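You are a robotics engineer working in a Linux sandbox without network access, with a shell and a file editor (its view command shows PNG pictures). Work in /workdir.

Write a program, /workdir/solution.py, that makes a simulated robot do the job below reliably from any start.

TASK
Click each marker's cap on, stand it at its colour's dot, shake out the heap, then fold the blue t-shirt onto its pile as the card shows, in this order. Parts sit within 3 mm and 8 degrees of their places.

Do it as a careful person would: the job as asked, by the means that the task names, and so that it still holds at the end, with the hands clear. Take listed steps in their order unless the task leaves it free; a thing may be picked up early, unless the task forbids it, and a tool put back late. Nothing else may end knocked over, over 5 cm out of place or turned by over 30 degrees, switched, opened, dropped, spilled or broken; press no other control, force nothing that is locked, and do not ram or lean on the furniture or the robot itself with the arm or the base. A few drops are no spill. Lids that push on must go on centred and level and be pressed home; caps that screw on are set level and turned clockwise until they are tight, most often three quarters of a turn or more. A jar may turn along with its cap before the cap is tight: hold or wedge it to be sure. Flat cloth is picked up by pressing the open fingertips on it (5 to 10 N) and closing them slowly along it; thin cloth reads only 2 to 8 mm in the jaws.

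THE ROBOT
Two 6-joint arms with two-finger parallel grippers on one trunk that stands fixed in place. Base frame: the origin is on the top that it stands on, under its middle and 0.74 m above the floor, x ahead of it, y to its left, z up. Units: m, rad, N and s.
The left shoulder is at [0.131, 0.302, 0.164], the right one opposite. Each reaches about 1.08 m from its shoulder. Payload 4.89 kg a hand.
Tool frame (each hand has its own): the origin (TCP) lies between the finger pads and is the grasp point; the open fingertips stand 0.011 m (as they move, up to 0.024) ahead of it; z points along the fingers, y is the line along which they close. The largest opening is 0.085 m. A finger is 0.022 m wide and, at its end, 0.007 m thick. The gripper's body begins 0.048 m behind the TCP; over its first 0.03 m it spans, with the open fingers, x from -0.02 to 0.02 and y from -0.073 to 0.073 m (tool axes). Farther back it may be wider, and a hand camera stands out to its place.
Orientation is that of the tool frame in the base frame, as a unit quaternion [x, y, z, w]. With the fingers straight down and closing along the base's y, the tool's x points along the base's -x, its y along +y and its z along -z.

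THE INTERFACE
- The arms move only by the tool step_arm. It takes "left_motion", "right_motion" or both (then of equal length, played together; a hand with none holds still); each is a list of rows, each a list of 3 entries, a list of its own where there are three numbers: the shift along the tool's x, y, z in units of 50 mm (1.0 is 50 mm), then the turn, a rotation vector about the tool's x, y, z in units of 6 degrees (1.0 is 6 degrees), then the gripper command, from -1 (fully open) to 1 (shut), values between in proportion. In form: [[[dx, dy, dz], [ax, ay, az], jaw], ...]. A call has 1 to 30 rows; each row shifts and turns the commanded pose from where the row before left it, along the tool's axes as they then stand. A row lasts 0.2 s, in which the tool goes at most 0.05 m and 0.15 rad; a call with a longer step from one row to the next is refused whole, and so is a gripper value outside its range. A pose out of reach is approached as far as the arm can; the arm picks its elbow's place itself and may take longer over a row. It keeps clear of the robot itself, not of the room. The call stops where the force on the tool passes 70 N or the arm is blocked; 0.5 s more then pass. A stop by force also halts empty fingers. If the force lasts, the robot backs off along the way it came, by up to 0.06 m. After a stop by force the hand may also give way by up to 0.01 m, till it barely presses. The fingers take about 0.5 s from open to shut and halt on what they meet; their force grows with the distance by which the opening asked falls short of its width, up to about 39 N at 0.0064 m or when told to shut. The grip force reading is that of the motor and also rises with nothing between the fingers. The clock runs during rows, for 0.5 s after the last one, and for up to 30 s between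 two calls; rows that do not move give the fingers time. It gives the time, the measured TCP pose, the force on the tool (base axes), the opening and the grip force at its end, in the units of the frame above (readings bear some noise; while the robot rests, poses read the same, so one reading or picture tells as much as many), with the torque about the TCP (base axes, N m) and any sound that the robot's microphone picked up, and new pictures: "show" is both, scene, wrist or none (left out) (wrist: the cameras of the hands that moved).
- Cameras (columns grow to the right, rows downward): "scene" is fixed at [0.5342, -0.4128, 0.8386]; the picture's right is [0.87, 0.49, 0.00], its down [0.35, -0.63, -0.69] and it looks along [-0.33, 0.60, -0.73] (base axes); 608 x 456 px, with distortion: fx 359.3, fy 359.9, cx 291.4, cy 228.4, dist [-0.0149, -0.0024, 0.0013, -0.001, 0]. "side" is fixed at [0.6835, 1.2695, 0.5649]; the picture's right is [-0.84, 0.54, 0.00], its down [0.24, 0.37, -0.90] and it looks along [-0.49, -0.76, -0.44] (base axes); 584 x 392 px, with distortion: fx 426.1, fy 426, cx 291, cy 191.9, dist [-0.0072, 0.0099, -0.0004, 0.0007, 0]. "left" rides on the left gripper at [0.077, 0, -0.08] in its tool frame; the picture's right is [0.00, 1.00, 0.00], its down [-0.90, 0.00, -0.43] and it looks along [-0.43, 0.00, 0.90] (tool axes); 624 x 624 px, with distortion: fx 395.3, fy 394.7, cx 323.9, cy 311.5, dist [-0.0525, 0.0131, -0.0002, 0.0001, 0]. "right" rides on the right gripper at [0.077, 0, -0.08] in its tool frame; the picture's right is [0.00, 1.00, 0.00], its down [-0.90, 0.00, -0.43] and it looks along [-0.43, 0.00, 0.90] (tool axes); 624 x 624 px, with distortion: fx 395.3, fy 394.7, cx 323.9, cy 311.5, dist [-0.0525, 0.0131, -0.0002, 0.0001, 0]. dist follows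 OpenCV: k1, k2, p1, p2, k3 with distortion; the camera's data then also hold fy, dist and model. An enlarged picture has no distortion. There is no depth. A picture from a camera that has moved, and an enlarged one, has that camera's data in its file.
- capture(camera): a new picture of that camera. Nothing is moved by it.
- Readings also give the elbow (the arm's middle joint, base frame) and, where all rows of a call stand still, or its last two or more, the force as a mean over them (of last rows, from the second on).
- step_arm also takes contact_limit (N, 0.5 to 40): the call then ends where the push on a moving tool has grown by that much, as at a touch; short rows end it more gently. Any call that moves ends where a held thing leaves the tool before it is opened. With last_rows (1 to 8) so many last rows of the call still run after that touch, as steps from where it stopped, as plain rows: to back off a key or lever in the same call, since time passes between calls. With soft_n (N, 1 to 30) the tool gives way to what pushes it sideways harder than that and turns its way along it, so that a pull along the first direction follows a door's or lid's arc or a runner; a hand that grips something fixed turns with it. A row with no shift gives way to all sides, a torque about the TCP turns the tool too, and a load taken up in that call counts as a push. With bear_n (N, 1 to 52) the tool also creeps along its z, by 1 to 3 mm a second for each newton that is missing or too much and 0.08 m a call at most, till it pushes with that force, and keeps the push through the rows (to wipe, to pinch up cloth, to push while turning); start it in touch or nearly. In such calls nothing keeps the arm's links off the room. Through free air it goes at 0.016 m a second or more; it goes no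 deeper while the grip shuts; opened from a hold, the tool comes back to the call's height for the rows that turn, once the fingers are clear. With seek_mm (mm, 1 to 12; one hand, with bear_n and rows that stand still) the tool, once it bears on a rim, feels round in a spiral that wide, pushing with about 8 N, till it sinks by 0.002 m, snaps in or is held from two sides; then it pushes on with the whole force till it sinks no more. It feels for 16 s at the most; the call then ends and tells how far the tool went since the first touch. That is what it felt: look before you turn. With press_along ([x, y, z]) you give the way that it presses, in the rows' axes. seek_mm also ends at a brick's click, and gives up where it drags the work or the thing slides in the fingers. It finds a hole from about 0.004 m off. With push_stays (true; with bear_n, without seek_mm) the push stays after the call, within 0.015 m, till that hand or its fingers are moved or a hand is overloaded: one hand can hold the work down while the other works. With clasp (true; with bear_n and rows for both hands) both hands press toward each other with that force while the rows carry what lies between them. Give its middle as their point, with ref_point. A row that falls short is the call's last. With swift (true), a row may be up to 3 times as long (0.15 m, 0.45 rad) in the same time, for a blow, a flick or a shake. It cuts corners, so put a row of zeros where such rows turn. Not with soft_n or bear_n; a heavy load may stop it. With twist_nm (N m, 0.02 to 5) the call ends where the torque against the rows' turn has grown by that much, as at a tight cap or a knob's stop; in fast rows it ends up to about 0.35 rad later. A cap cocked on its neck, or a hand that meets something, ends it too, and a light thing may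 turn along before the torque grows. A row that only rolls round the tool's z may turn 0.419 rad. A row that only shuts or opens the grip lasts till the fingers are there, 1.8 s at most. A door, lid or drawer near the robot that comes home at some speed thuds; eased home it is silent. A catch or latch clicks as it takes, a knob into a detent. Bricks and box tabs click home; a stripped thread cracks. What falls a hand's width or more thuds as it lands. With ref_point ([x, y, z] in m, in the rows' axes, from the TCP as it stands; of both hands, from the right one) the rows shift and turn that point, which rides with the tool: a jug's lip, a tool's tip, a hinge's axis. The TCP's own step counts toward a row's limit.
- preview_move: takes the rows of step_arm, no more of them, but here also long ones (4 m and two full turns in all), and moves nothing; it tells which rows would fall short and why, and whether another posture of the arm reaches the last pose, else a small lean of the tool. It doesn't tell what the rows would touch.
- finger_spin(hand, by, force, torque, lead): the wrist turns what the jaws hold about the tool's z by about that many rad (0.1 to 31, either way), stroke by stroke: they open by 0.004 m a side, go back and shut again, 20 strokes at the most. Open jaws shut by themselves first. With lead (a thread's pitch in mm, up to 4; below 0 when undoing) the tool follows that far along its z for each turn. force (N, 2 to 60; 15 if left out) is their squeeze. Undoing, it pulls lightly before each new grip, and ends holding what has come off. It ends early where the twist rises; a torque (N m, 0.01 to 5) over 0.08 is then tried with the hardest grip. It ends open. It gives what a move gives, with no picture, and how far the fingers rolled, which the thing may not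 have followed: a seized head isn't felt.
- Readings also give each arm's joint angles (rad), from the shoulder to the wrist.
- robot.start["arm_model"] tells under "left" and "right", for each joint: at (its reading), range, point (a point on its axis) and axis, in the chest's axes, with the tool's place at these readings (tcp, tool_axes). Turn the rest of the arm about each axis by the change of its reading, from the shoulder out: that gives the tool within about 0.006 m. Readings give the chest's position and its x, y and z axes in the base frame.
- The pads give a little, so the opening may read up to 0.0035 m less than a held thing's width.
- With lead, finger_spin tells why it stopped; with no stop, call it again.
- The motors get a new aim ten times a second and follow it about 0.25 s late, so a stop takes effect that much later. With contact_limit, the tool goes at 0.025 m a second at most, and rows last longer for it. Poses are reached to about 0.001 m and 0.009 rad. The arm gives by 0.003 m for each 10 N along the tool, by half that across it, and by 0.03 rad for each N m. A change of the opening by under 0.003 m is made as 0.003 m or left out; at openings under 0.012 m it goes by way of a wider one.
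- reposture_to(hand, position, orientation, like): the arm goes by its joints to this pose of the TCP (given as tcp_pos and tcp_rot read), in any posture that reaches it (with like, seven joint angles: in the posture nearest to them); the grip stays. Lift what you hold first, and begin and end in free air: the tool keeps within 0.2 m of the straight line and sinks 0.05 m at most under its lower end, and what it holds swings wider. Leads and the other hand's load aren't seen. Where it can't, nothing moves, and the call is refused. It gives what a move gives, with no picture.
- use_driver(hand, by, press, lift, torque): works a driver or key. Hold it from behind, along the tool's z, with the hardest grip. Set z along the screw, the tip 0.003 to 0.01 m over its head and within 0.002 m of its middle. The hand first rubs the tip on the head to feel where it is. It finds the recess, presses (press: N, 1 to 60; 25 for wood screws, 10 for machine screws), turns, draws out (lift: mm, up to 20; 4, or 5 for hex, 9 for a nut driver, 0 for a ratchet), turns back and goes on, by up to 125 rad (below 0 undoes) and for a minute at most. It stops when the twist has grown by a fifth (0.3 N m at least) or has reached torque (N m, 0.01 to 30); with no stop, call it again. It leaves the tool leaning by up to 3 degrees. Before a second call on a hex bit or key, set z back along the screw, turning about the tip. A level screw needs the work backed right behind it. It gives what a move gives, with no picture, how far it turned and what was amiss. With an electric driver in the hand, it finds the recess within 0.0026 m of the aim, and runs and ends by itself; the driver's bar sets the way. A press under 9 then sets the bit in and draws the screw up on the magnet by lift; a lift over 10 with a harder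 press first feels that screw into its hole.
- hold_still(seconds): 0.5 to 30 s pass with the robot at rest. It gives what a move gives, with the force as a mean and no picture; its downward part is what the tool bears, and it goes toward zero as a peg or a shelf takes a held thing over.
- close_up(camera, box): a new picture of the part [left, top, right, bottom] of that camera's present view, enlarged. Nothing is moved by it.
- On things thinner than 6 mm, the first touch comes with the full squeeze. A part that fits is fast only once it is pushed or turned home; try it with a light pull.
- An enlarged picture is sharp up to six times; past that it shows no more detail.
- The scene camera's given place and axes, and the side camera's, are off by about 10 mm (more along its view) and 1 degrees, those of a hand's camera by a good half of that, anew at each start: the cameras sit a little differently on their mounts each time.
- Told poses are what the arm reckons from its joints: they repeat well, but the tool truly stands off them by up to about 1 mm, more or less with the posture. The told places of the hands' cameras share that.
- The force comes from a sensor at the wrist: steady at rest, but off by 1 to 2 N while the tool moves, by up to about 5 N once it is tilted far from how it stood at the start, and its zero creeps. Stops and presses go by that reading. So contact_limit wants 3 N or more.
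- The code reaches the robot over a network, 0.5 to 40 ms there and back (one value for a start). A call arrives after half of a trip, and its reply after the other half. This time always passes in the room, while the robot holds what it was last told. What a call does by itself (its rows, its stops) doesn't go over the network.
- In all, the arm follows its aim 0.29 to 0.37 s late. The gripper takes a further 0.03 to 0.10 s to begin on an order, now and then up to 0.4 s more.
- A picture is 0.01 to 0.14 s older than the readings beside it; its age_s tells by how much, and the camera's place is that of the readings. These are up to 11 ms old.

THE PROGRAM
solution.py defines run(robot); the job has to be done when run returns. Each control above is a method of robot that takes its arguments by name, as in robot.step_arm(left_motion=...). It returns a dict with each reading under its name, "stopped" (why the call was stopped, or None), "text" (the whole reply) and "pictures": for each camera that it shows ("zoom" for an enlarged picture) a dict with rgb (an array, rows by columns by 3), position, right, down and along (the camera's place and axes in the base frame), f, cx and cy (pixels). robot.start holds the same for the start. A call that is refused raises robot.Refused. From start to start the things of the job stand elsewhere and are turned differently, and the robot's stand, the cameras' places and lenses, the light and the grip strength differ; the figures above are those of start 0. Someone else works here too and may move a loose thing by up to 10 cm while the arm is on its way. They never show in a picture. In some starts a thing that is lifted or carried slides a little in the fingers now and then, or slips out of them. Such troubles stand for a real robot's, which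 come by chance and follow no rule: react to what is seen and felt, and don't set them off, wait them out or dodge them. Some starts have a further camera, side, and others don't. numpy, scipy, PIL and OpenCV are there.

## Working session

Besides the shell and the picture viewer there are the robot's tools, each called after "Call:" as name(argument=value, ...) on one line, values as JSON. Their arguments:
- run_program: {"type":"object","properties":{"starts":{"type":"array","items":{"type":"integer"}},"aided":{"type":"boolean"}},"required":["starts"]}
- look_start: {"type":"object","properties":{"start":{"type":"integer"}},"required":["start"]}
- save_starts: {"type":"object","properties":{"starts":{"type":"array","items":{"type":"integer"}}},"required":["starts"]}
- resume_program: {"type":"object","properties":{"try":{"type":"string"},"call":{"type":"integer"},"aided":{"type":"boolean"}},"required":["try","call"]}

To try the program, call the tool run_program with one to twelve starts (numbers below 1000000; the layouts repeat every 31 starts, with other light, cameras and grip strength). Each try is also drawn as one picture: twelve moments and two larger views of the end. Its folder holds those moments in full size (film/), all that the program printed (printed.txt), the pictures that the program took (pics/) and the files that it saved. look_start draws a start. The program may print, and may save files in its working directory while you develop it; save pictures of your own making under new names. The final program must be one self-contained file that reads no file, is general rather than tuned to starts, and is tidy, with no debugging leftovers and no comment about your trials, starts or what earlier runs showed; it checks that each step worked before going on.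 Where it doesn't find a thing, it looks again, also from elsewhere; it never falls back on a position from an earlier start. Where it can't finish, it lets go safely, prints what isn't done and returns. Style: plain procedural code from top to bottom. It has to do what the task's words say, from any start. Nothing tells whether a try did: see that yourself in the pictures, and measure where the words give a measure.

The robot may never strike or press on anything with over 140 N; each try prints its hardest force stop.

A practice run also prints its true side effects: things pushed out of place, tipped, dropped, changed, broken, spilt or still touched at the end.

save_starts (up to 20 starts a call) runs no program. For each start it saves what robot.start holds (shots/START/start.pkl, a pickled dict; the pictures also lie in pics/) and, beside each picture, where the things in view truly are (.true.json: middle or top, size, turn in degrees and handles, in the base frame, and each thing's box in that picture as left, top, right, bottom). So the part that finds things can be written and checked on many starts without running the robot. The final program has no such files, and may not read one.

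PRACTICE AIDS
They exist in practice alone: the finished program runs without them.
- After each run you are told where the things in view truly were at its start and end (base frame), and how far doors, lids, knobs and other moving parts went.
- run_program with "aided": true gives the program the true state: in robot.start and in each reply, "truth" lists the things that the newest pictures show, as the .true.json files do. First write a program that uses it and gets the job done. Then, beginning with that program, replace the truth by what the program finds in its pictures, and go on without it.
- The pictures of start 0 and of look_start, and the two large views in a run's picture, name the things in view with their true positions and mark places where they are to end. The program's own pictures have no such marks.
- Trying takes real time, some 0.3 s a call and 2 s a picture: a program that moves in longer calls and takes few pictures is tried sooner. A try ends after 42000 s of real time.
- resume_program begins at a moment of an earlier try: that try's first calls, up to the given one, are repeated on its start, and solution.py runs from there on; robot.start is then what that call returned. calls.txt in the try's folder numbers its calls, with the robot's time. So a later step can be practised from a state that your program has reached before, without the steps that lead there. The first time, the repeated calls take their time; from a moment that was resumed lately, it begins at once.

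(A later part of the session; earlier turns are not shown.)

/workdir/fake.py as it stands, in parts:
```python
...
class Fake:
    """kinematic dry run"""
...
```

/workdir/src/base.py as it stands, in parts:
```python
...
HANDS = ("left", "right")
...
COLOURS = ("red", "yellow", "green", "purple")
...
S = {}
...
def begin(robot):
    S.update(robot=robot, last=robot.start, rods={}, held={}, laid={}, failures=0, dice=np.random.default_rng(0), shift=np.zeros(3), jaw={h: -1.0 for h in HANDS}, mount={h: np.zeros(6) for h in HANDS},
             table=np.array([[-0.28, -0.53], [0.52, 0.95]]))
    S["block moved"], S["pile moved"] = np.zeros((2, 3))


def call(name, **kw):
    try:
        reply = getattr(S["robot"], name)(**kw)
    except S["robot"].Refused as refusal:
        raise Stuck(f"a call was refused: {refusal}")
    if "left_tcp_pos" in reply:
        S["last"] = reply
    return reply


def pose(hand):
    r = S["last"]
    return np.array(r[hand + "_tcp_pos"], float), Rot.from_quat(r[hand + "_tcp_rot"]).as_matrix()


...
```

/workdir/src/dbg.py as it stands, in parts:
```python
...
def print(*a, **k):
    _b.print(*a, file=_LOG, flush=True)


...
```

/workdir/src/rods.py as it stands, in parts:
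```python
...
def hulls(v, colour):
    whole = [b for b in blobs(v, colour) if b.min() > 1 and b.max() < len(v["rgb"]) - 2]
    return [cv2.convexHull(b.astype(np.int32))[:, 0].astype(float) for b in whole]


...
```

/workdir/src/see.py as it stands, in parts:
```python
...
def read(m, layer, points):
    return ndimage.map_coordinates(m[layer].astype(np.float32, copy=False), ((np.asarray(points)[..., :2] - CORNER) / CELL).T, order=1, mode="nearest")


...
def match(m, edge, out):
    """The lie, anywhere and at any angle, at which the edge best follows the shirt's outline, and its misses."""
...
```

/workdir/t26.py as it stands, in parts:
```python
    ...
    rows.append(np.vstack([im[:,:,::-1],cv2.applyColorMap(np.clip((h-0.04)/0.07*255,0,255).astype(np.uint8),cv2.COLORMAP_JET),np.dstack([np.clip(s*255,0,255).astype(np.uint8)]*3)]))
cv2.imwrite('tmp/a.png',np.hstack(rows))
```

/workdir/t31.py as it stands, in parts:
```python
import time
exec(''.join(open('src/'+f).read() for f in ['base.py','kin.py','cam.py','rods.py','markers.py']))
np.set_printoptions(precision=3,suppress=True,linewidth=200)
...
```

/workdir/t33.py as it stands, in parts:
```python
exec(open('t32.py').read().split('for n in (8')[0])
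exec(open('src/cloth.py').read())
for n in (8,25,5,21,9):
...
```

```bash
cd /workdir && cat > lgm.py <<'E'
import glob,re,sys
for r in sys.argv[1:]:
  for d in sorted(glob.glob(f'runs/{r}*')):
    out=[]
    for l in open(d+'/log.txt').read().splitlines():
        if m:=re.match(r'survey (\d+)',l): out.append(f"\n  SV{m[1]}")
        elif m:=re.match(r'pick (\w)\w+ (\w)\w+ (\w+) moved \[(.*?)\] z \[(.*?)\] x .*\] ([\d.]+) ([\d.]+)',l):
            mv=sum(float(x)**2 for x in m[4].split())**.5*1e3
            out.append(f"{m[1].upper()}:{m[2]}-{m[3]}"+("(len)" if float(m[6])>0.04 else "")+(f"~{mv:.0f}" if mv>3 else ""))
        elif m:=re.match(r'\[lifted\].*w([\d.]+) \|.*w([\d.]+)',l): out[-1]+=f"={float(m[1 if out[-1][0]=='L' else 2])*1e3:.1f}"
        elif m:=re.match(r'mouth (\w)',l): out.append('m'+m[1])
        elif m:=re.match(r'short by (\S+)',l): out.append(f"s{float(m[1])*1e3:.0f}")
        elif m:=re.match(r'heard (.*) (-?\d+) (\S+)$',l): out.append(f"{m[1]}{m[2]}N/{float(m[3])*1e3:.0f}")
        elif m:=re.match(r'laid .*\[.* (\S+)\s*\]$',l): out.append(f"laid{float(m[1])*1e3:.0f};")
        elif m:=re.match(r'(sunk|touch) \[(.*?)\]',l): out.append(m[1]+','.join(f"{float(x)*1e3:.0f}" for x in m[2].split() if abs(float(x))>0.0015))
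        elif m:=re.match(r'stands (\w)\w+ (\S+)',l): out.append(f"{float(m[2]):.1f};")
        elif m:=re.match(r'drag ',l): out.append("DRAG")
        elif m:=re.match(r'block \[(.*?)\]',l): out.append("blk"+','.join(f"{float(x):.0f}" for x in m[1].split()))
        elif re.match('STUCK|CRASH|RESULT',l): out.append('!'+re.sub(r"'|; the commanded pose is now the measured one|a move was stopped: |STUCK ","",l)[:170]+'!')
    print('==',d[5:],' '.join(out))
E
python lgm.py 071
```

```text
== 071_start14 
  SV4 R:p-cap=18.8 mn L:p-marker=18.8 s2 snap19N/1 laid-2; R:g-cap=18.8 ma L:g-marker=18.8 s0 snap17N/0 laid-1; R:y-cap=18.4 ma L:y-marker=18.8 s-0 snap23N/-1 laid-2; R:r-cap=18.8 laid-1; R:r-cap=18.8 ma L:r-marker=18.8 s-0 snap13N/-1 laid-1; R:p-capped~4=18.8 sunk35 1.0; R:g-capped=18.8 sunk36 1.0; R:y-capped=18.8 sunk34 1.0; R:r-capped=18.8 sunk34 1.0; 1.0; 1.0; 1.0; 1.0; !RESULT [] 448.5!
== 071_start15 
  SV4 R:r-cap=0.0 !a cap or marker isnt in the fingers [click_cap, pick, check_hold] 60.9! 
  SV4 blk-0,0,-0,0 R:r-cap=18.3 ma L:r-marker=18.9 s9 s36 !the red cap doesnt click on [click_cap] 180.5! laid3; laid-2; 
  SV4 blk0,-0,0,-0 R:y-cap=18.9 ma L:y-marker=18.9 s36 s28 !the yellow cap doesnt click on [click_cap] 305.4! laid3; laid-1; 
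  SV4 blk0,-0,0,-0 R:y-cap=18.9 ma L:y-marker=18.9 s1 snap20N/-0 laid-1; R:g-cap(len)=42.0 laid-1; R:g-cap=18.9 mn L:g-marker=18.9 s1 snap14N/0 laid-0; DRAG !the right arm finds no free way [add_view, travel] 543.9! !the right arm finds no free way [add_view, travel] 543.9! !there is no room to look [add_view, lookout] 566.8! 
  SV7 R:p-cap=18.9 laid-1; R:p-cap=18.3 ma L:p-marker=18.9 s-1 snap20N/-1 laid-0; R:r-cap=18.3 ma L:r-marker=18.9 s-1 snap24N/-2 laid-1; R:p-capped~3=18.9 sunk35 1.0; R:g-capped~4=18.9 sunk36 1.0; R:y-capped=18.9 sunk34 1.0; !a cap or marker is no longer where it was [stand, pick] 844.0! 
  SV4 blk0,0,-0,0 R:r-capped=18.9 sunk31 1.0; 1.0; 1.0; 1.0; 1.0; !RESULT [] 904.0!
== 071_start16 
  SV4 R:g-cap=18.9 ma L:g-marker=18.9 s-1 snap15N/-1 laid-1; R:r-cap=18.1 ma L:r-marker=18.9 s1 snap20N/-1 laid-2; R:y-cap=18.9 laid-1; R:y-cap=18.9 mn L:y-marker=18.9 s0 snap22N/-1 laid-1; DRAG 
  SV4 R:p-cap(len)~4=42.9 laid-2; R:p-cap=18.9 mn L:p-marker=18.9 s-0 snap21N/-1 laid-1; R:p-capped~4=18.9 sunk35 1.0; R:g-capped~4=18.9 sunk35 1.0; R:y-capped=18.9 sunk33 1.0; R:r-capped=18.9 sunk34 1.0; 1.0; 1.0; 1.0; 1.0; !RESULT [] 500.4!
== 071_start21 
  SV4 R:g-cap=18.8 mn L:g-marker=18.8 s2 snap19N/0 laid-1; R:r-cap=18.4 mn L:r-marker=18.8 s15 s31 !the red cap doesnt click on [click_cap] 171.1! laid-1; laid-2; 
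  SV4 blk0,-0,0,0 R:r-cap=18.0 mn L:r-marker=18.8 s16 s32 !the red cap doesnt click on [click_cap] 281.3! laid-2; laid-2; 
  SV4 blk-0,-0,-0,0 R:y-cap=18.4 mn L:y-marker=18.8 s1 snap27N/-0 laid-1; R:p-cap=18.8 laid5; R:p-cap~5=18.8 mn L:p-marker=18.8 s2 snap20N/1 laid-2; R:r-marker=18.8 laid-2; R:r-marker=18.8 laid-1; R:r-marker=18.8 laid-1; R:r-marker=18.8 laid-1; R:r-marker=18.8 laid-1; R:r-marker=18.8 laid-1; R:r-marker=18.8 laid-1; R:r-marker=18.8 laid-1; R:r-marker=18.8 laid-1; R:r-marker=18.8 laid-1; R:r-marker=18.8 laid-1; R:r-marker=18.8 laid-1; R:r-marker=18.8 laid-1; R:r-marker=18.8 laid-1; R:r-marker=18.8 laid-1; R:r-marker=18.8 laid-1; R:r-marker=18.8 laid-1; R:r-marker=18.8 laid-1; R:r-marker=18.8 laid-1; R:r-marker=18.8 laid-1; R:r-marker=18.8 laid-1; R:r-marker=18.8 laid-1; R:r-marker=18.8 laid-1; R:r-marker=18.8 laid-1; R:r-marker=18.8 laid-1; R:r-marker=18.8 laid-1; R:r-marker=18.8 laid-1; R:r-marker=18.8 laid-1; R:r-marker=18.8 laid-2; R:r-marker=18.8 laid-1; R:r-marker=18.8 laid-1; R:r-marker=18.8 laid-1; R:r-marker~4=18.8 laid-1; R:r-marker=18.8 laid-1; 0.0; 0.0; 0.0; 0.0; 0.0; 0.0; 0.0; 0.0; 0.0; 0.0; 0.0; 0.0; !RESULT [red, yellow, green, purple] 1343.1!
== 071_start23 
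  SV4 R:r-cap=18.8 mn L:r-marker=18.8 s-0 snap22N/-1 laid-1; R:g-cap(len)=42.4 laid-2; R:g-cap=18.4 mn L:g-marker=18.8 s1 snap15N/0 laid-2; R:y-cap(len)~3=42.0 laid-2; R:y-cap~4=18.4 mn !stopped in row 3 (right hand): the held thing left the tool [click_cap, step_aside, travel, play] 249.5! 
  SV4 blk0,-0,0,-0 R:y-cap=18.4 ma L:y-marker=19.2 s1 snap26N/-0 laid-2; R:p-cap(len)~4=43.6 laid-2; R:p-cap~3=18.8 ma L:p-marker=19.2 s18 s27 !the purple cap doesnt click on [click_cap] 422.5! laid-1; laid-2; 
  SV4 blk-0,-0,-0,0 R:p-cap=18.4 mn L:p-marker=18.0 s-0 snap19N/-1 laid-1; blk1,1,0,1 DRAG 
  SV4 R:p-capped=18.8 sunk32 1.0; R:g-capped~3=18.8 sunk34 1.0; R:y-capped=18.8 sunk33 1.0; R:r-capped=18.8 sunk34 1.0; blk-0,-1,-0,-0 1.0; 1.0; 1.0; 1.0; !RESULT [] 735.1!
== 071_start25 
  SV4 R:g-cap=18.7 mn L:g-marker=18.7 s32 s-1 snap16N/-1 laid-0; R:r-cap=18.4 ma L:r-marker=18.7 s-1 snap17N/-2 laid-1; R:y-cap=18.4 ma L:y-marker=18.7 s-0 snap27N/-1 laid-2; DRAG 
  SV4 DRAG 
  SV4 !the purple cap cant be reached [click_cap, move_into_the_open, drag_out] 321.4! 
  SV4 blk0,0,0,0 !the purple cap cant be reached [click_cap, move_into_the_open, drag_out] 353.6! 
  SV4 blk-0,-0,-0,-0 !the purple cap cant be reached [click_cap, move_into_the_open, drag_out] 387.2! 
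  SV4 blk0,0,0,0 !the purple cap cant be reached [click_cap, move_into_the_open, drag_out] 418.4! 
  SV4 blk0,-0,0,-0 !the purple cap cant be reached [click_cap, move_into_the_open, drag_out] 449.5! 
  SV4 blk-0,0,-0,0 !the purple cap cant be reached [click_cap, move_into_the_open, drag_out] 481.4! 
  SV4 blk-0,-0,-0,-0 !a cap or marker is no longer where it was [stand, pick] 518.1! 
  SV4 blk0,-0,0,-0 R:g-capped~4=18.7 sunk35 1.0; R:y-capped=18.7 sunk33 1.0; R:r-capped=18.7 sunk34 1.0; 1.0; 1.0; 1.0; 0.0; 0.0; 0.0; !RESULT [purple] 639.8!
== 071_start28 
  SV4 R:r-cap=18.8 mn L:r-marker=18.8 s-2 snap19N/-1 laid-1; R:g-cap(len)=42.0 laid-2; R:g-cap=18.4 ma L:g-marker=18.8 s-1 snap15N/-1 laid-1; R:y-cap(len)=41.6 laid-2; R:y-cap=18.0 mn L:y-marker=18.8 s0 snap18N/-1 laid-1; !a cap or marker is no longer where it was [click_cap, move_into_the_open, pick] 294.0! 
  SV4 blk-0,0,-0,0 R:p-cap !the fingers met something on their way down [click_cap, move_into_the_open, pick] 340.0! 
  SV4 blk0,0,0,0 !a cap or marker is no longer where it was [click_cap, move_into_the_open, pick] 383.2! 
  SV4 blk-0,-0,0,-0 R:p-cap=18.8 laid4; R:p-cap~3=18.4 mn L:p-marker=18.8 s-1 snap19N/-2 laid-1; !a cap or marker is no longer where it was [stand, pick] 521.2! 
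  SV4 blk0,-0,0,-0 R:g-capped~4=18.8 sunk34 1.0; R:y-capped=18.8 sunk32 1.0; R:r-capped~4=18.8 sunk34 1.0; R:p-capped~4=18.8 sunk34 1.0; 1.0; 1.0; 1.0; 1.0; !RESULT [] 670.9!
== 071_start29 
  SV4 R:g-cap=18.8 mn L:g-marker=18.8 s-0 snap24N/-2 laid-1; R:y-marker=18.0 laid4; R:y-cap=18.3 mn L:y-marker=18.8 s-0 snap24N/-2 laid-0; R:r-cap=18.3 laid-2; R:r-marker=18.8 laid3; R:r-cap=18.8 mn L:r-marker~4=19.1 s1 snap23N/-0 laid-0; R:p-cap(len)=42.9 laid-2; !a cap or marker is no longer where it was [click_cap, move_into_the_open, pick] 344.6! 
  SV4 blk-0,0,-0,1 R:p-cap~4 !the fingers met something on their way down [click_cap, move_into_the_open, pick] 387.1! 
  SV4 blk0,-0,0,-0 R:p-cap=18.3 mn L:p-marker=18.8 s-2 snap15N/-2 laid-1; R:g-capped~4=18.8 sunk34 1.0; R:y-capped=18.8 sunk32 1.0; R:r-capped=18.8 sunk33 1.0; R:p-capped~3=18.8 sunk34 1.0; 1.0; 1.0; 1.0; 1.0; !RESULT [] 589.5!
== 071_start3 
  SV4 R:r-cap=18.8 mn L:r-marker=18.8 s-1 snap23N/-2 laid0; R:y-cap=18.0 ma L:y-marker=18.8 s0 snap17N/-2 laid-2; !a cap or marker is no longer where it was [click_cap, move_into_the_open, pick] 178.5! 
  SV4 blk-0,-0,-0,-0 R:g-cap=18.8 laid-0; R:g-cap=18.8 ma L:g-marker=18.8 s-3 snap12N/-4 laid-1; R:p-cap(len)=42.0 laid-1; R:p-cap=18.3 mn L:p-marker=18.8 !stopped in row 7 (right hand): the held thing left the tool [click_cap, push_together, travel, play] 358.2! laid-1; 
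  SV4 blk0,0,0,0 R:p-cap=18.3 ma L:p-marker=18.8 s-1 snap26N/-2 laid-1; blk-0,0,1,1 R:p-capped=18.8 !the right arm finds no free way [stand, travel] 487.4! laid3; 
  SV4 blk0,0,-0,0 R:g-capped=18.8 sunk35 1.0; R:y-capped=18.8 sunk33 1.0; R:r-capped=18.8 sunk35 1.0; R:p-capped=18.8 !the right arm finds no free way [stand, travel] 620.3! laid2; 
  SV4 blk-1,0,-0,0 R:p-capped=18.8 !the right arm finds no free way [stand, travel] 667.8! laid2; 
  SV4 blk-0,-0,-0,-0 R:p-capped=18.8 sunk32 1.0; blk-0,1,0,1 1.0; 1.0; 1.0; 1.0; !RESULT [] 756.1!
== 071_start5 
  SV4 R:g-cap=18.9 ma L:g-marker=18.9 s0 snap12N/-0 laid-1; R:r-cap=18.3 mn L:r-marker=18.9 s1 snap26N/1 laid-2; R:y-cap=18.3 ma L:y-marker=18.9 s2 snap25N/0 laid-2; DRAG 
  SV4 DRAG 
  SV4 R:p-cap=18.3 ma L:p-marker=18.9 s0 snap11N/-0 laid-1; R:p-capped=18.9 sunk35 1.0; !a cap or marker is no longer where it was [stand, pick] 418.3! 
  SV4 blk0,0,0,0 R:g-capped~4=18.9 sunk36 1.0; R:y-capped=18.9 sunk34 1.0; R:r-capped=18.9 sunk35 1.0; 1.0; 1.0; 1.0; 1.0; !RESULT [] 536.1!
== 071_start8 
  SV4 R:g-cap=18.9 ma L:g-marker=19.1 s-0 snap16N/-1 laid-1; R:r-cap=18.4 ma L:r-marker=18.9 s-2 snap22N/-2 laid-0; R:y-cap=18.9 mn L:y-marker=18.9 s3 snap22N/1 laid-1; DRAG 
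  SV4 DRAG 
  SV4 R:p-cap(len)=42.1 laid-0; R:p-cap=18.4 mn L:p-marker=18.9 s2 snap24N/-0 laid-2; blk1,1,1,1 R:p-capped~3=18.9 sunk35 1.0; R:g-capped~4=18.9 sunk36 1.0; R:y-capped=18.9 sunk34 1.0; R:r-capped=18.9 sunk34 1.0; blk1,-0,0,-0 1.0; 1.0; 1.0; 1.0; !RESULT [] 535.6!
== 071_start9 
  SV4 R:g-cap=18.4 mn L:g-marker=18.8 s1 snap17N/1 laid-1; R:r-cap=18.4 mn L:r-marker=18.8 s-0 snap28N/-1 laid-1; R:p-cap=18.4 laid-1; R:p-cap=18.4 mn L:p-marker=18.8 s32 s9 snap27N/-2 laid-1; L:y-cap=18.4 laid-1; R:y-cap=18.8 mn L:y-marker=18.8 s-1 snap26N/-1 laid-1; blk0,1,-0,1 R:p-capped~3=18.8 sunk34 1.0; R:g-capped~4=18.8 sunk36 1.0; R:y-capped=18.8 sunk33 1.0; R:r-capped~3=18.8 sunk34 1.0; blk1,-0,2,-0 1.0; 1.0; 1.0; 1.0; !RESULT [] 540.6!
```

```bash
cd /workdir && for s in 15 21 23 9; do echo == $s; grep -E "^pick|meeting|short|no click|heard|##" runs/071_start$s/log.txt | grep -B4 -A2 -E "short by 0.0(09|1|2|3)" | sed -E 's/ wall=[0-9]+//' | cut -c1-190 | head -42; done
```

```text
== 15
pick right red cap moved [-0. -0.  0.] z [ 0.242  0.091 -0.966] x [-0.97  -0.004 -0.244] 0.0345 55.0
pick right red cap moved [-0.    -0.001  0.   ] z [ 0.  0. -1.] x [ 1.    -0.027  0.   ] 0.0345 101.0
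pick left red marker moved [0. 0. 0.] z [ 0.  0. -1.] x [-0.003  1.     0.   ] 0.0345 118.8
meeting 0.017466121024104796 [-0.5   -0.866  0.   ] [-0.61   0.358 -0.707] [ 0.611 -0.355 -0.707]
short by 0.0094
[no click] t=158.1 | l [0.39, -0.048, 0.098] F[13.4, 30.2, 2.7] w0.0189 | r [0.335, -0.098, 0.093] F[-15.7, -28.1, -4.1] w0.0180
meeting 0.01787586083616622 [0.866 0.5   0.   ] [ 0.349 -0.615 -0.707] [-0.355  0.611 -0.707]
short by 0.0361
[no click] t=177.1 | l [0.275, -0.134, 0.097] F[1.2, -0.7, -0.4] w0.0189 | r [0.395, -0.091, 0.096] F[2.0, 0.1, 2.0] w0.0180
pick right yellow cap moved [ 0. -0.  0.] z [-0.242  0.092 -0.966] x [ 0.8   -0.544 -0.252] 0.0345 250.1
pick left yellow marker moved [0. 0. 0.] z [ 0.  0. -1.] x [-0.003  1.     0.   ] 0.0345 267.2
meeting 0.023702963218625132 [0.866 0.5   0.   ] [ 0.355 -0.612 -0.707] [-0.563  0.464 -0.684]
short by 0.0358
[no click] t=282.5 | l [0.274, -0.134, 0.097] F[1.7, -1.1, 0.0] w0.0189 | r [0.4, -0.09, 0.098] F[1.1, 0.4, 1.1] w0.0183
meeting 0.014052049385002575 [-0.866 -0.5    0.   ] [ 0.352 -0.613 -0.707] [-0.563  0.464 -0.684]
short by 0.0283
[no click] t=300.0 | l [0.394, -0.065, 0.097] F[2.8, -0.8, -1.1] w0.0183 | r [0.308, -0.144, 0.098] F[0.3, -0.6, 1.6] w0.0183
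pick right yellow cap moved [-0.001  0.001  0.   ] z [-0.127  0.226 -0.966] x [ 0.687 -0.682 -0.249] 0.0345 368.0
== 21
heard snap 19 0.0005
pick right red cap moved [-0.002  0.002  0.   ] z [-0.199 -0.165 -0.966] x [-0.56 -0.79  0.25] 0.0345 122.7
pick left red marker moved [-0. -0.  0.] z [ 0.  0. -1.] x [0.001 1.    0.   ] 0.0345 135.8
meeting 0.019939645584897726 [0.866 0.5   0.   ] [ 0.349 -0.615 -0.707] [-0.555  0.471 -0.686]
short by 0.0154
[no click] t=149.6 | l [0.274, -0.234, 0.097] F[-0.6, -0.5, -1.0] w0.0188 | r [0.383, -0.201, 0.098] F[0.8, 1.8, -0.8] w0.0184
meeting 0.014515469323909867 [-0.5   -0.866  0.   ] [-0.61   0.358 -0.707] [ 0.471 -0.555 -0.686]
short by 0.0314
[no click] t=166.8 | l [0.385, -0.156, 0.096] F[0.1, 1.5, -0.1] w0.0180 | r [0.305, -0.245, 0.098] F[-0.8, -0.5, 0.5] w0.0184
pick right red cap moved [-0.    -0.001  0.   ] z [ 0.  0. -1.] x [-0.003  1.     0.   ] 0.0345 233.2
pick left red marker moved [-0.    -0.001  0.   ] z [ 0.  0. -1.] x [-0.71   0.704  0.   ] 0.0345 248.4
meeting 0.01663649459032695 [-0. -1.  0.] [ 0.707 -0.004 -0.707] [-0.707 -0.003 -0.707]
short by 0.0158
[no click] t=266.1 | l [0.328, -0.143, 0.097] F[1.1, 0.8, -1.2] w0.0188 | r [0.351, -0.247, 0.096] F[1.5, 1.2, -2.0] w0.0180
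meeting 0.01728213109319967 [-0. -1.  0.] [ 0.707 -0.004 -0.707] [-0.707  0.003 -0.707]
short by 0.0324
[no click] t=277.0 | l [0.328, -0.143, 0.097] F[0.6, 1.6, -1.6] w0.0188 | r [0.352, -0.264, 0.096] F[1.8, -0.5, -1.4] w0.0180
pick right yellow cap moved [ 0.    -0.001  0.   ] z [ 0.246  0.08  -0.966] x [0.949 0.185 0.257] 0.0345 349.5
== 23
pick right purple cap moved [-0.002 -0.004  0.   ] z [-0.073 -0.488 -0.87 ] x [ 0.128  0.86  -0.494] 0.058 344.0
pick right purple cap moved [-0.003 -0.001  0.   ] z [ 0.  0. -1.] x [ 0.795 -0.607  0.   ] 0.0345 370.6
pick left purple marker moved [-0.001  0.     0.   ] z [ 0.  0. -1.] x [-0.007  1.     0.   ] 0.0345 385.6
meeting 0.018398367633068534 [-0.866  0.5    0.   ] [-0.357 -0.61  -0.707] [ 0.35   0.614 -0.707]
short by 0.0181
[no click] t=401.1 | l [0.406, -0.034, 0.097] F[2.0, 2.3, 0.7] w0.0188 | r [0.3, -0.001, 0.096] F[0.6, 0.8, -0.4] w0.0184
meeting 0.01767451014888311 [-0.866  0.5    0.   ] [-0.357 -0.61  -0.707] [ 0.357  0.61  -0.707]
short by 0.0273
[no click] t=415.3 | l [0.406, -0.035, 0.098] F[2.1, 1.6, 0.8] w0.0188 | r [0.293, 0.004, 0.097] F[-0.3, 1.3, -0.6] w0.0180
pick right purple cap moved [0. 0. 0.] z [-0.259 -0.001 -0.966] x [-0.966 -0.007  0.259] 0.0345 482.1
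== 9
pick right purple cap moved [0.001 0.    0.   ] z [-0.551  0.443 -0.707] x [-0.501  0.502  0.705] 0.0345 180.3
pick right purple cap moved [0.002 0.    0.   ] z [-0.259 -0.003 -0.966] x [-0.966 -0.012  0.259] 0.0345 200.3
pick left purple marker moved [-0.001  0.     0.   ] z [ 0.  0. -1.] x [-0.002  1.     0.   ] 0.0345 212.2
meeting 0.022596220784549724 [0.866 0.5   0.   ] [ 0.358 -0.61  -0.707] [-0.572  0.456 -0.681]
short by 0.0318
[no click] t=225.3 | l [0.274, -0.034, 0.097] F[0.5, -1.6, 0.4] w0.0188 | r [0.396, 0.008, 0.098] F[1.9, 3.5, -0.9] w0.0184
meeting 0.014598208560584698 [-0. -1.  0.] [-0.707 -0.006 -0.707] [ 0.681 -0.267 -0.681]
short by 0.009
   ## step_arm heard: snap 
heard snap 27 -0.0016
```

```bash
cd /workdir && cat > tm.py <<'E'
import pickle,glob,sys,os
exec(''.join(open('src/'+f).read() for f in ['base.py','kin.py','cam.py','rods.py','markers.py','cloth.py']))
np.set_printoptions(precision=3,suppress=True,linewidth=200)
from fake import Fake
begin(Fake(0,globals()))
def setpose(h,p,R): S['last']=dict(S['last'],**{h+'_tcp_pos':list(p),h+'_tcp_rot':Rot.from_matrix(R).as_quat().tolist()})
def load(f):
    d=pickle.load(open(f,'rb')); S['shift']=d['shift']; S['table']=np.array([[-0.33, -0.63], [0.52, 0.80]]) + d['shift'][:2]; S['mount']=d['mount']
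    for h in HANDS: setpose(h,*d['poses'][h])
    return d
def sheet(ims,W,n=312,out='tmp/a.png'):
    L=[]
    for im,t in ims:
        im=cv2.resize(np.ascontiguousarray(im[:,:,::-1]),(n,n),interpolation=cv2.INTER_AREA); cv2.putText(im,t,(3,12),0,0.42,(0,255,255),1); L.append(im)
    L+=[np.zeros_like(L[0])]*(-len(L)%W)
    cv2.imwrite(out,np.vstack([np.hstack(L[i:i+W]) for i in range(0,len(L),W)]))
E
python - <<'E'
from tm import *
ims=[]
for f in sorted(glob.glob('runs/071*/v*lost.pkl')):
    v=load(f)['v']; im=v['rgb'].copy()
    for c in COLOURS:
        for h in hulls(v,c): cv2.polylines(im,[h.astype(np.int32)],True,(255,255,255),2)
    ims.append((im,f[5:-4]))
sheet(ims,4,380)
E
```

```text
(no output)
```

View /workdir/tmp/a.png

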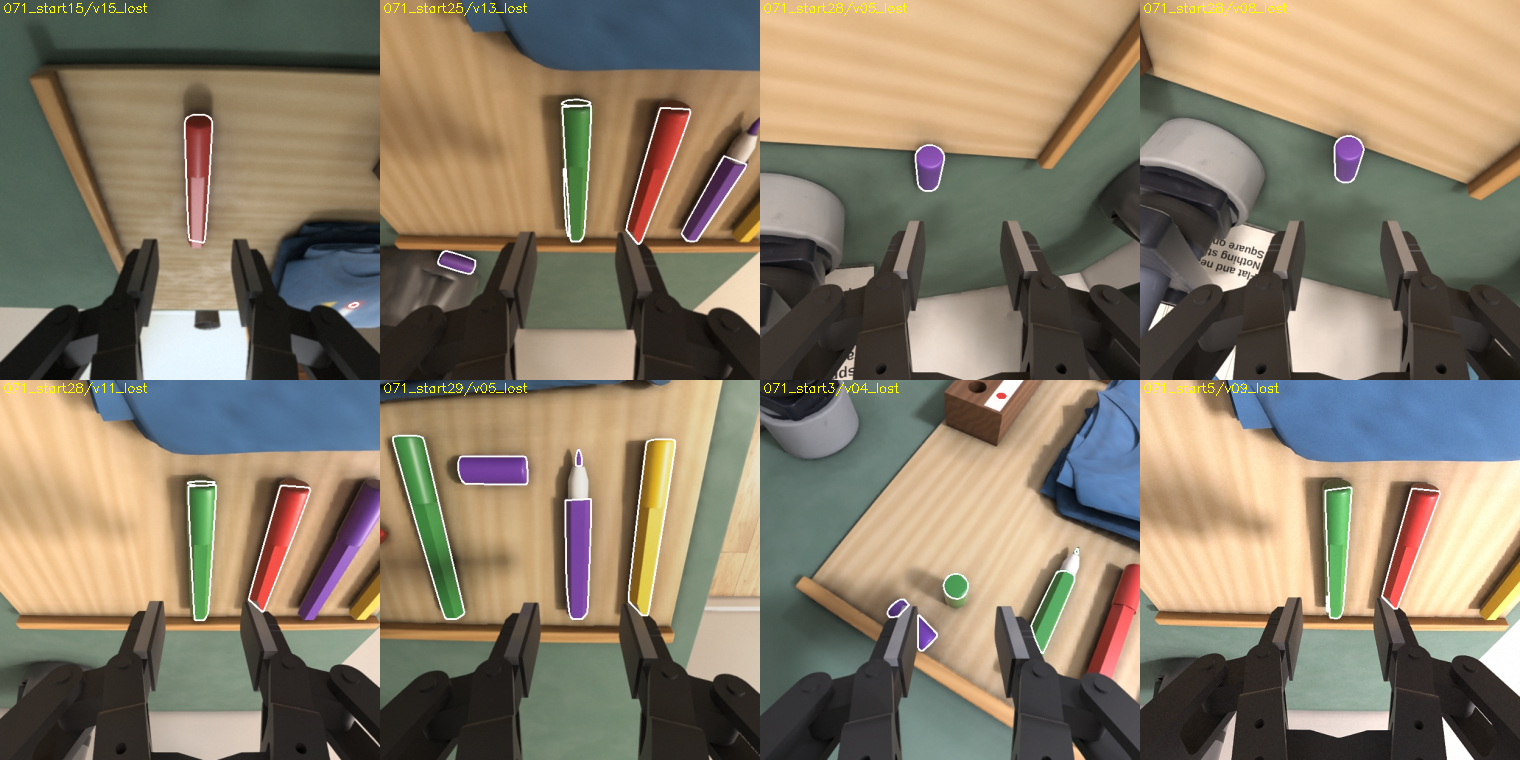

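```bash
cd /workdir && ls && wc -l src/*.py && cat mk.sh && cat src/base.py
```

```text
all.py
aside.py
both.py
both2.py
cal.py
cal2.py
cal3.py
chk.py
dry.py
dry2.py
dry3.py
drym.py
ed.py
fake.py
feas.py
feas2.py
feas3.py
geo.py
lg.sh
lg2.py
lgm.py
meet.py
mk.sh
off.py
pics
pile.py
ptop.py
reach2.py
reach3.py
rep.py
runs
shots
solution.py
src
start0
stats.py
t1.py
t10.py
t11.py
t2.py
t20.py
t21.py
t22.py
t23.py
t24.py
t25.py
t26.py
t27.py
t3.py
t30.py
t31.py
t32.py
t33.py
t34.py
t35.py
t36.py
t4.py
t5.py
t6.py
t7.py
t8.py
t9.py
tm.py
tmp
tools.py
top.py
trace.py
tsee.py
vis.py
    17 src/b1.py
   155 src/base.py
    64 src/c1.py
   110 src/cam.py
   166 src/cloth.py
   149 src/cloth_v1.py
   123 src/cloth_v2.py
   146 src/cloth_v3.py
   148 src/cloth_v4.py
   156 src/cloth_v5.py
   156 src/cloth_v6.py
   175 src/dbg.py
    33 src/e1.py
    24 src/e2.py
    51 src/e3.py
    37 src/e4.py
    31 src/e5.py
    45 src/e6.py
    89 src/e7.py
    51 src/e8.py
    64 src/e9.py
    71 src/f1.py
    34 src/f2.py
    34 src/f3.py
   151 src/fold.py
   159 src/fold_v1.py
    88 src/g1.py
    91 src/g2.py
    55 src/g3.py
    14 src/g4.py
    52 src/g5.py
    84 src/g6.py
    65 src/g7.py
   117 src/h1.py
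   181 src/kin.py
    67 src/kin_old.py
   125 src/kin_v1.py
   166 src/kin_v2.py
    11 src/m1.py
   460 src/markers.py
   296 src/markers_v1.py
    96 src/rods.py
    96 src/rods_v1.py
   138 src/see.py
   396 src/shirt.py
   284 src/shirt_v1.py
   302 src/shirt_v2.py
   328 src/shirt_v3.py
    20 src/x1.py
    18 src/x2.py
    52 src/x3.py
    48 src/x4.py
   134 src/x5.py
    17 src/y1.py
    17 src/y2.py
    39 src/y3.py
    92 src/z1.py
    52 src/z2.py
    35 src/z3.py
  6475 total
#!/bin/bash
cd /workdir/src; cat "$@" > ../solution.py
import itertools
import math
import numpy as np
import cv2
from scipy import ndimage
from scipy.optimize import least_squares
from scipy.spatial.transform import Rotation as Rot

HANDS = ("left", "right")
X, Y, Z = np.eye(3)
DEG = math.pi / 180
OTHER = {"left": "right", "right": "left"}
OPEN = 0.085
ARM_BASE = np.array([0.06, -0.42, 0.164])
CAMERA = np.array([0.077, 0.0, -0.08])
COLOURS = ("red", "yellow", "green", "purple")
BLOCK_TOP = 0.049
S = {}


class Stuck(Exception):
    pass


def attempt(step, *facts):
    """Does a step that may fail, and tells whether it went through."""
    try:
        step(*facts)
    except Stuck as trouble:
        S["trouble"] = str(trouble)
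        failed(trouble)  #D
        return False
    return True


def unit(v):
    v = np.asarray(v, float)
    return v / max(np.linalg.norm(v), 1e-12)


def vec(x, y, z):
    return np.array([x, y, z], float)


def at(p, z):
    return vec(p[0], p[1], z)


def flat(angle):
    return vec(math.cos(angle), math.sin(angle), 0)


def spin(axis, angle):
    return cv2.Rodrigues(unit(axis) * angle)[0]


def frame(z, y):
    z = unit(z)
    y = np.asarray(y, float)
    y = unit(y - z * (y @ z))
    return np.column_stack([np.cross(y, z), y, z])


def tool(heading=0.0, tilt=0.0):
    """Fingers leaning from straight down toward the heading (degrees); the camera rides on the heading's side."""
    return spin(Z, heading * DEG) @ spin(Y, -tilt * DEG) @ frame(-Z, -Y)


def begin(robot):
    S.update(robot=robot, last=robot.start, rods={}, held={}, laid={}, failures=0, dice=np.random.default_rng(0), shift=np.zeros(3), jaw={h: -1.0 for h in HANDS}, mount={h: np.zeros(6) for h in HANDS},
             table=np.array([[-0.28, -0.53], [0.52, 0.95]]))
    S["block moved"], S["pile moved"] = np.zeros((2, 3))


def call(name, **kw):
    try:
        reply = getattr(S["robot"], name)(**kw)
    except S["robot"].Refused as refusal:
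        raise Stuck(f"a call was refused: {refusal}")
    if "left_tcp_pos" in reply:
        S["last"] = reply
    return reply


def pose(hand):
    r = S["last"]
    return np.array(r[hand + "_tcp_pos"], float), Rot.from_quat(r[hand + "_tcp_rot"]).as_matrix()


def opening(hand):
    return S["last"][hand + "_gripper_width"]


def force(hand):
    return np.array(S["last"][hand + "_contact_force"], float)


def jaw_of(width):
    return float(np.clip(1 - 2 * width / OPEN, -1, 1))


def tip_ahead(width):
    return float(np.interp(width, [0, 0.02, 0.04, 0.06, OPEN], [0.0235, 0.024, 0.022, 0.018, 0.010]))


def line(a, b, n):
    (p, R), (q, Q) = a[:2], b[:2]
    w = Rot.from_matrix(R.T @ Q).as_rotvec()
    return [(p + (q - p) * k / n, R @ Rot.from_rotvec(w * k / n).as_matrix(), *b[2:]) for k in range(1, n + 1)]


def rows_between(a, b, step, turn):
    return int(max(1, math.ceil(np.linalg.norm(b[0] - a[0]) / step), math.ceil(Rot.from_matrix(a[1].T @ b[1]).magnitude() / turn)))


def play(paths, **kw):
    count = max(len(p) for p in paths.values())
    rows = {}
    for hand, path in paths.items():
        path = list(path) + [path[-1]] * (count - len(path))
        p, R = pose(hand)
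        rows[hand] = []
        for q, Q, *width in path:
            if width:
                S["jaw"][hand] = jaw_of(width[0])
            rows[hand].append([(R.T @ (q - p) / 0.05).tolist(), (Rot.from_matrix(R.T @ Q).as_rotvec() / (6 * DEG)).tolist(), S["jaw"][hand]])
            p, R = q, Q
    for i in range(0, count, 30):
        reply = call("step_arm", **{h + "_motion": r[i:i + 30] for h, r in rows.items()}, **kw)
        if reply["stopped"] and "contact_limit" in kw:
            return reply
        if reply["stopped"]:
            raise Stuck("a move was stopped: " + reply["stopped"])
    if "out of reach" in reply["text"] and any(np.linalg.norm(pose(h)[0] - path[-1][0]) > 0.012 for h, path in paths.items()):
        raise Stuck("an arm fell short of its goal")
    return reply


def through(stops, step=0.048, turn=0.145):
    """Rows for both hands through a list of stops; each stop maps hands to (place, axes[, opening])."""
    hands = [h for h in HANDS if any(h in s for s in stops)]
    now = {h: pose(h) for h in hands}
    paths = {h: [] for h in hands}
    for stop in stops:
        goal = {h: (np.array(stop[h][0], float), *stop[h][1:]) if h in stop else now[h][:2] for h in hands}
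        n = max(rows_between(now[h], goal[h], stop.get("step", step), turn) for h in hands)
        for h in hands:
            paths[h] += line(now[h], goal[h], max(n, stop.get("rows", 1)))
        now = goal
    return paths


def go(*stops, step=0.048, turn=0.145, **kw):
    goal = {h: kw.pop(h) for h in HANDS if h in kw}
    return play(through(list(stops) or [goal], step, turn), **kw)
```

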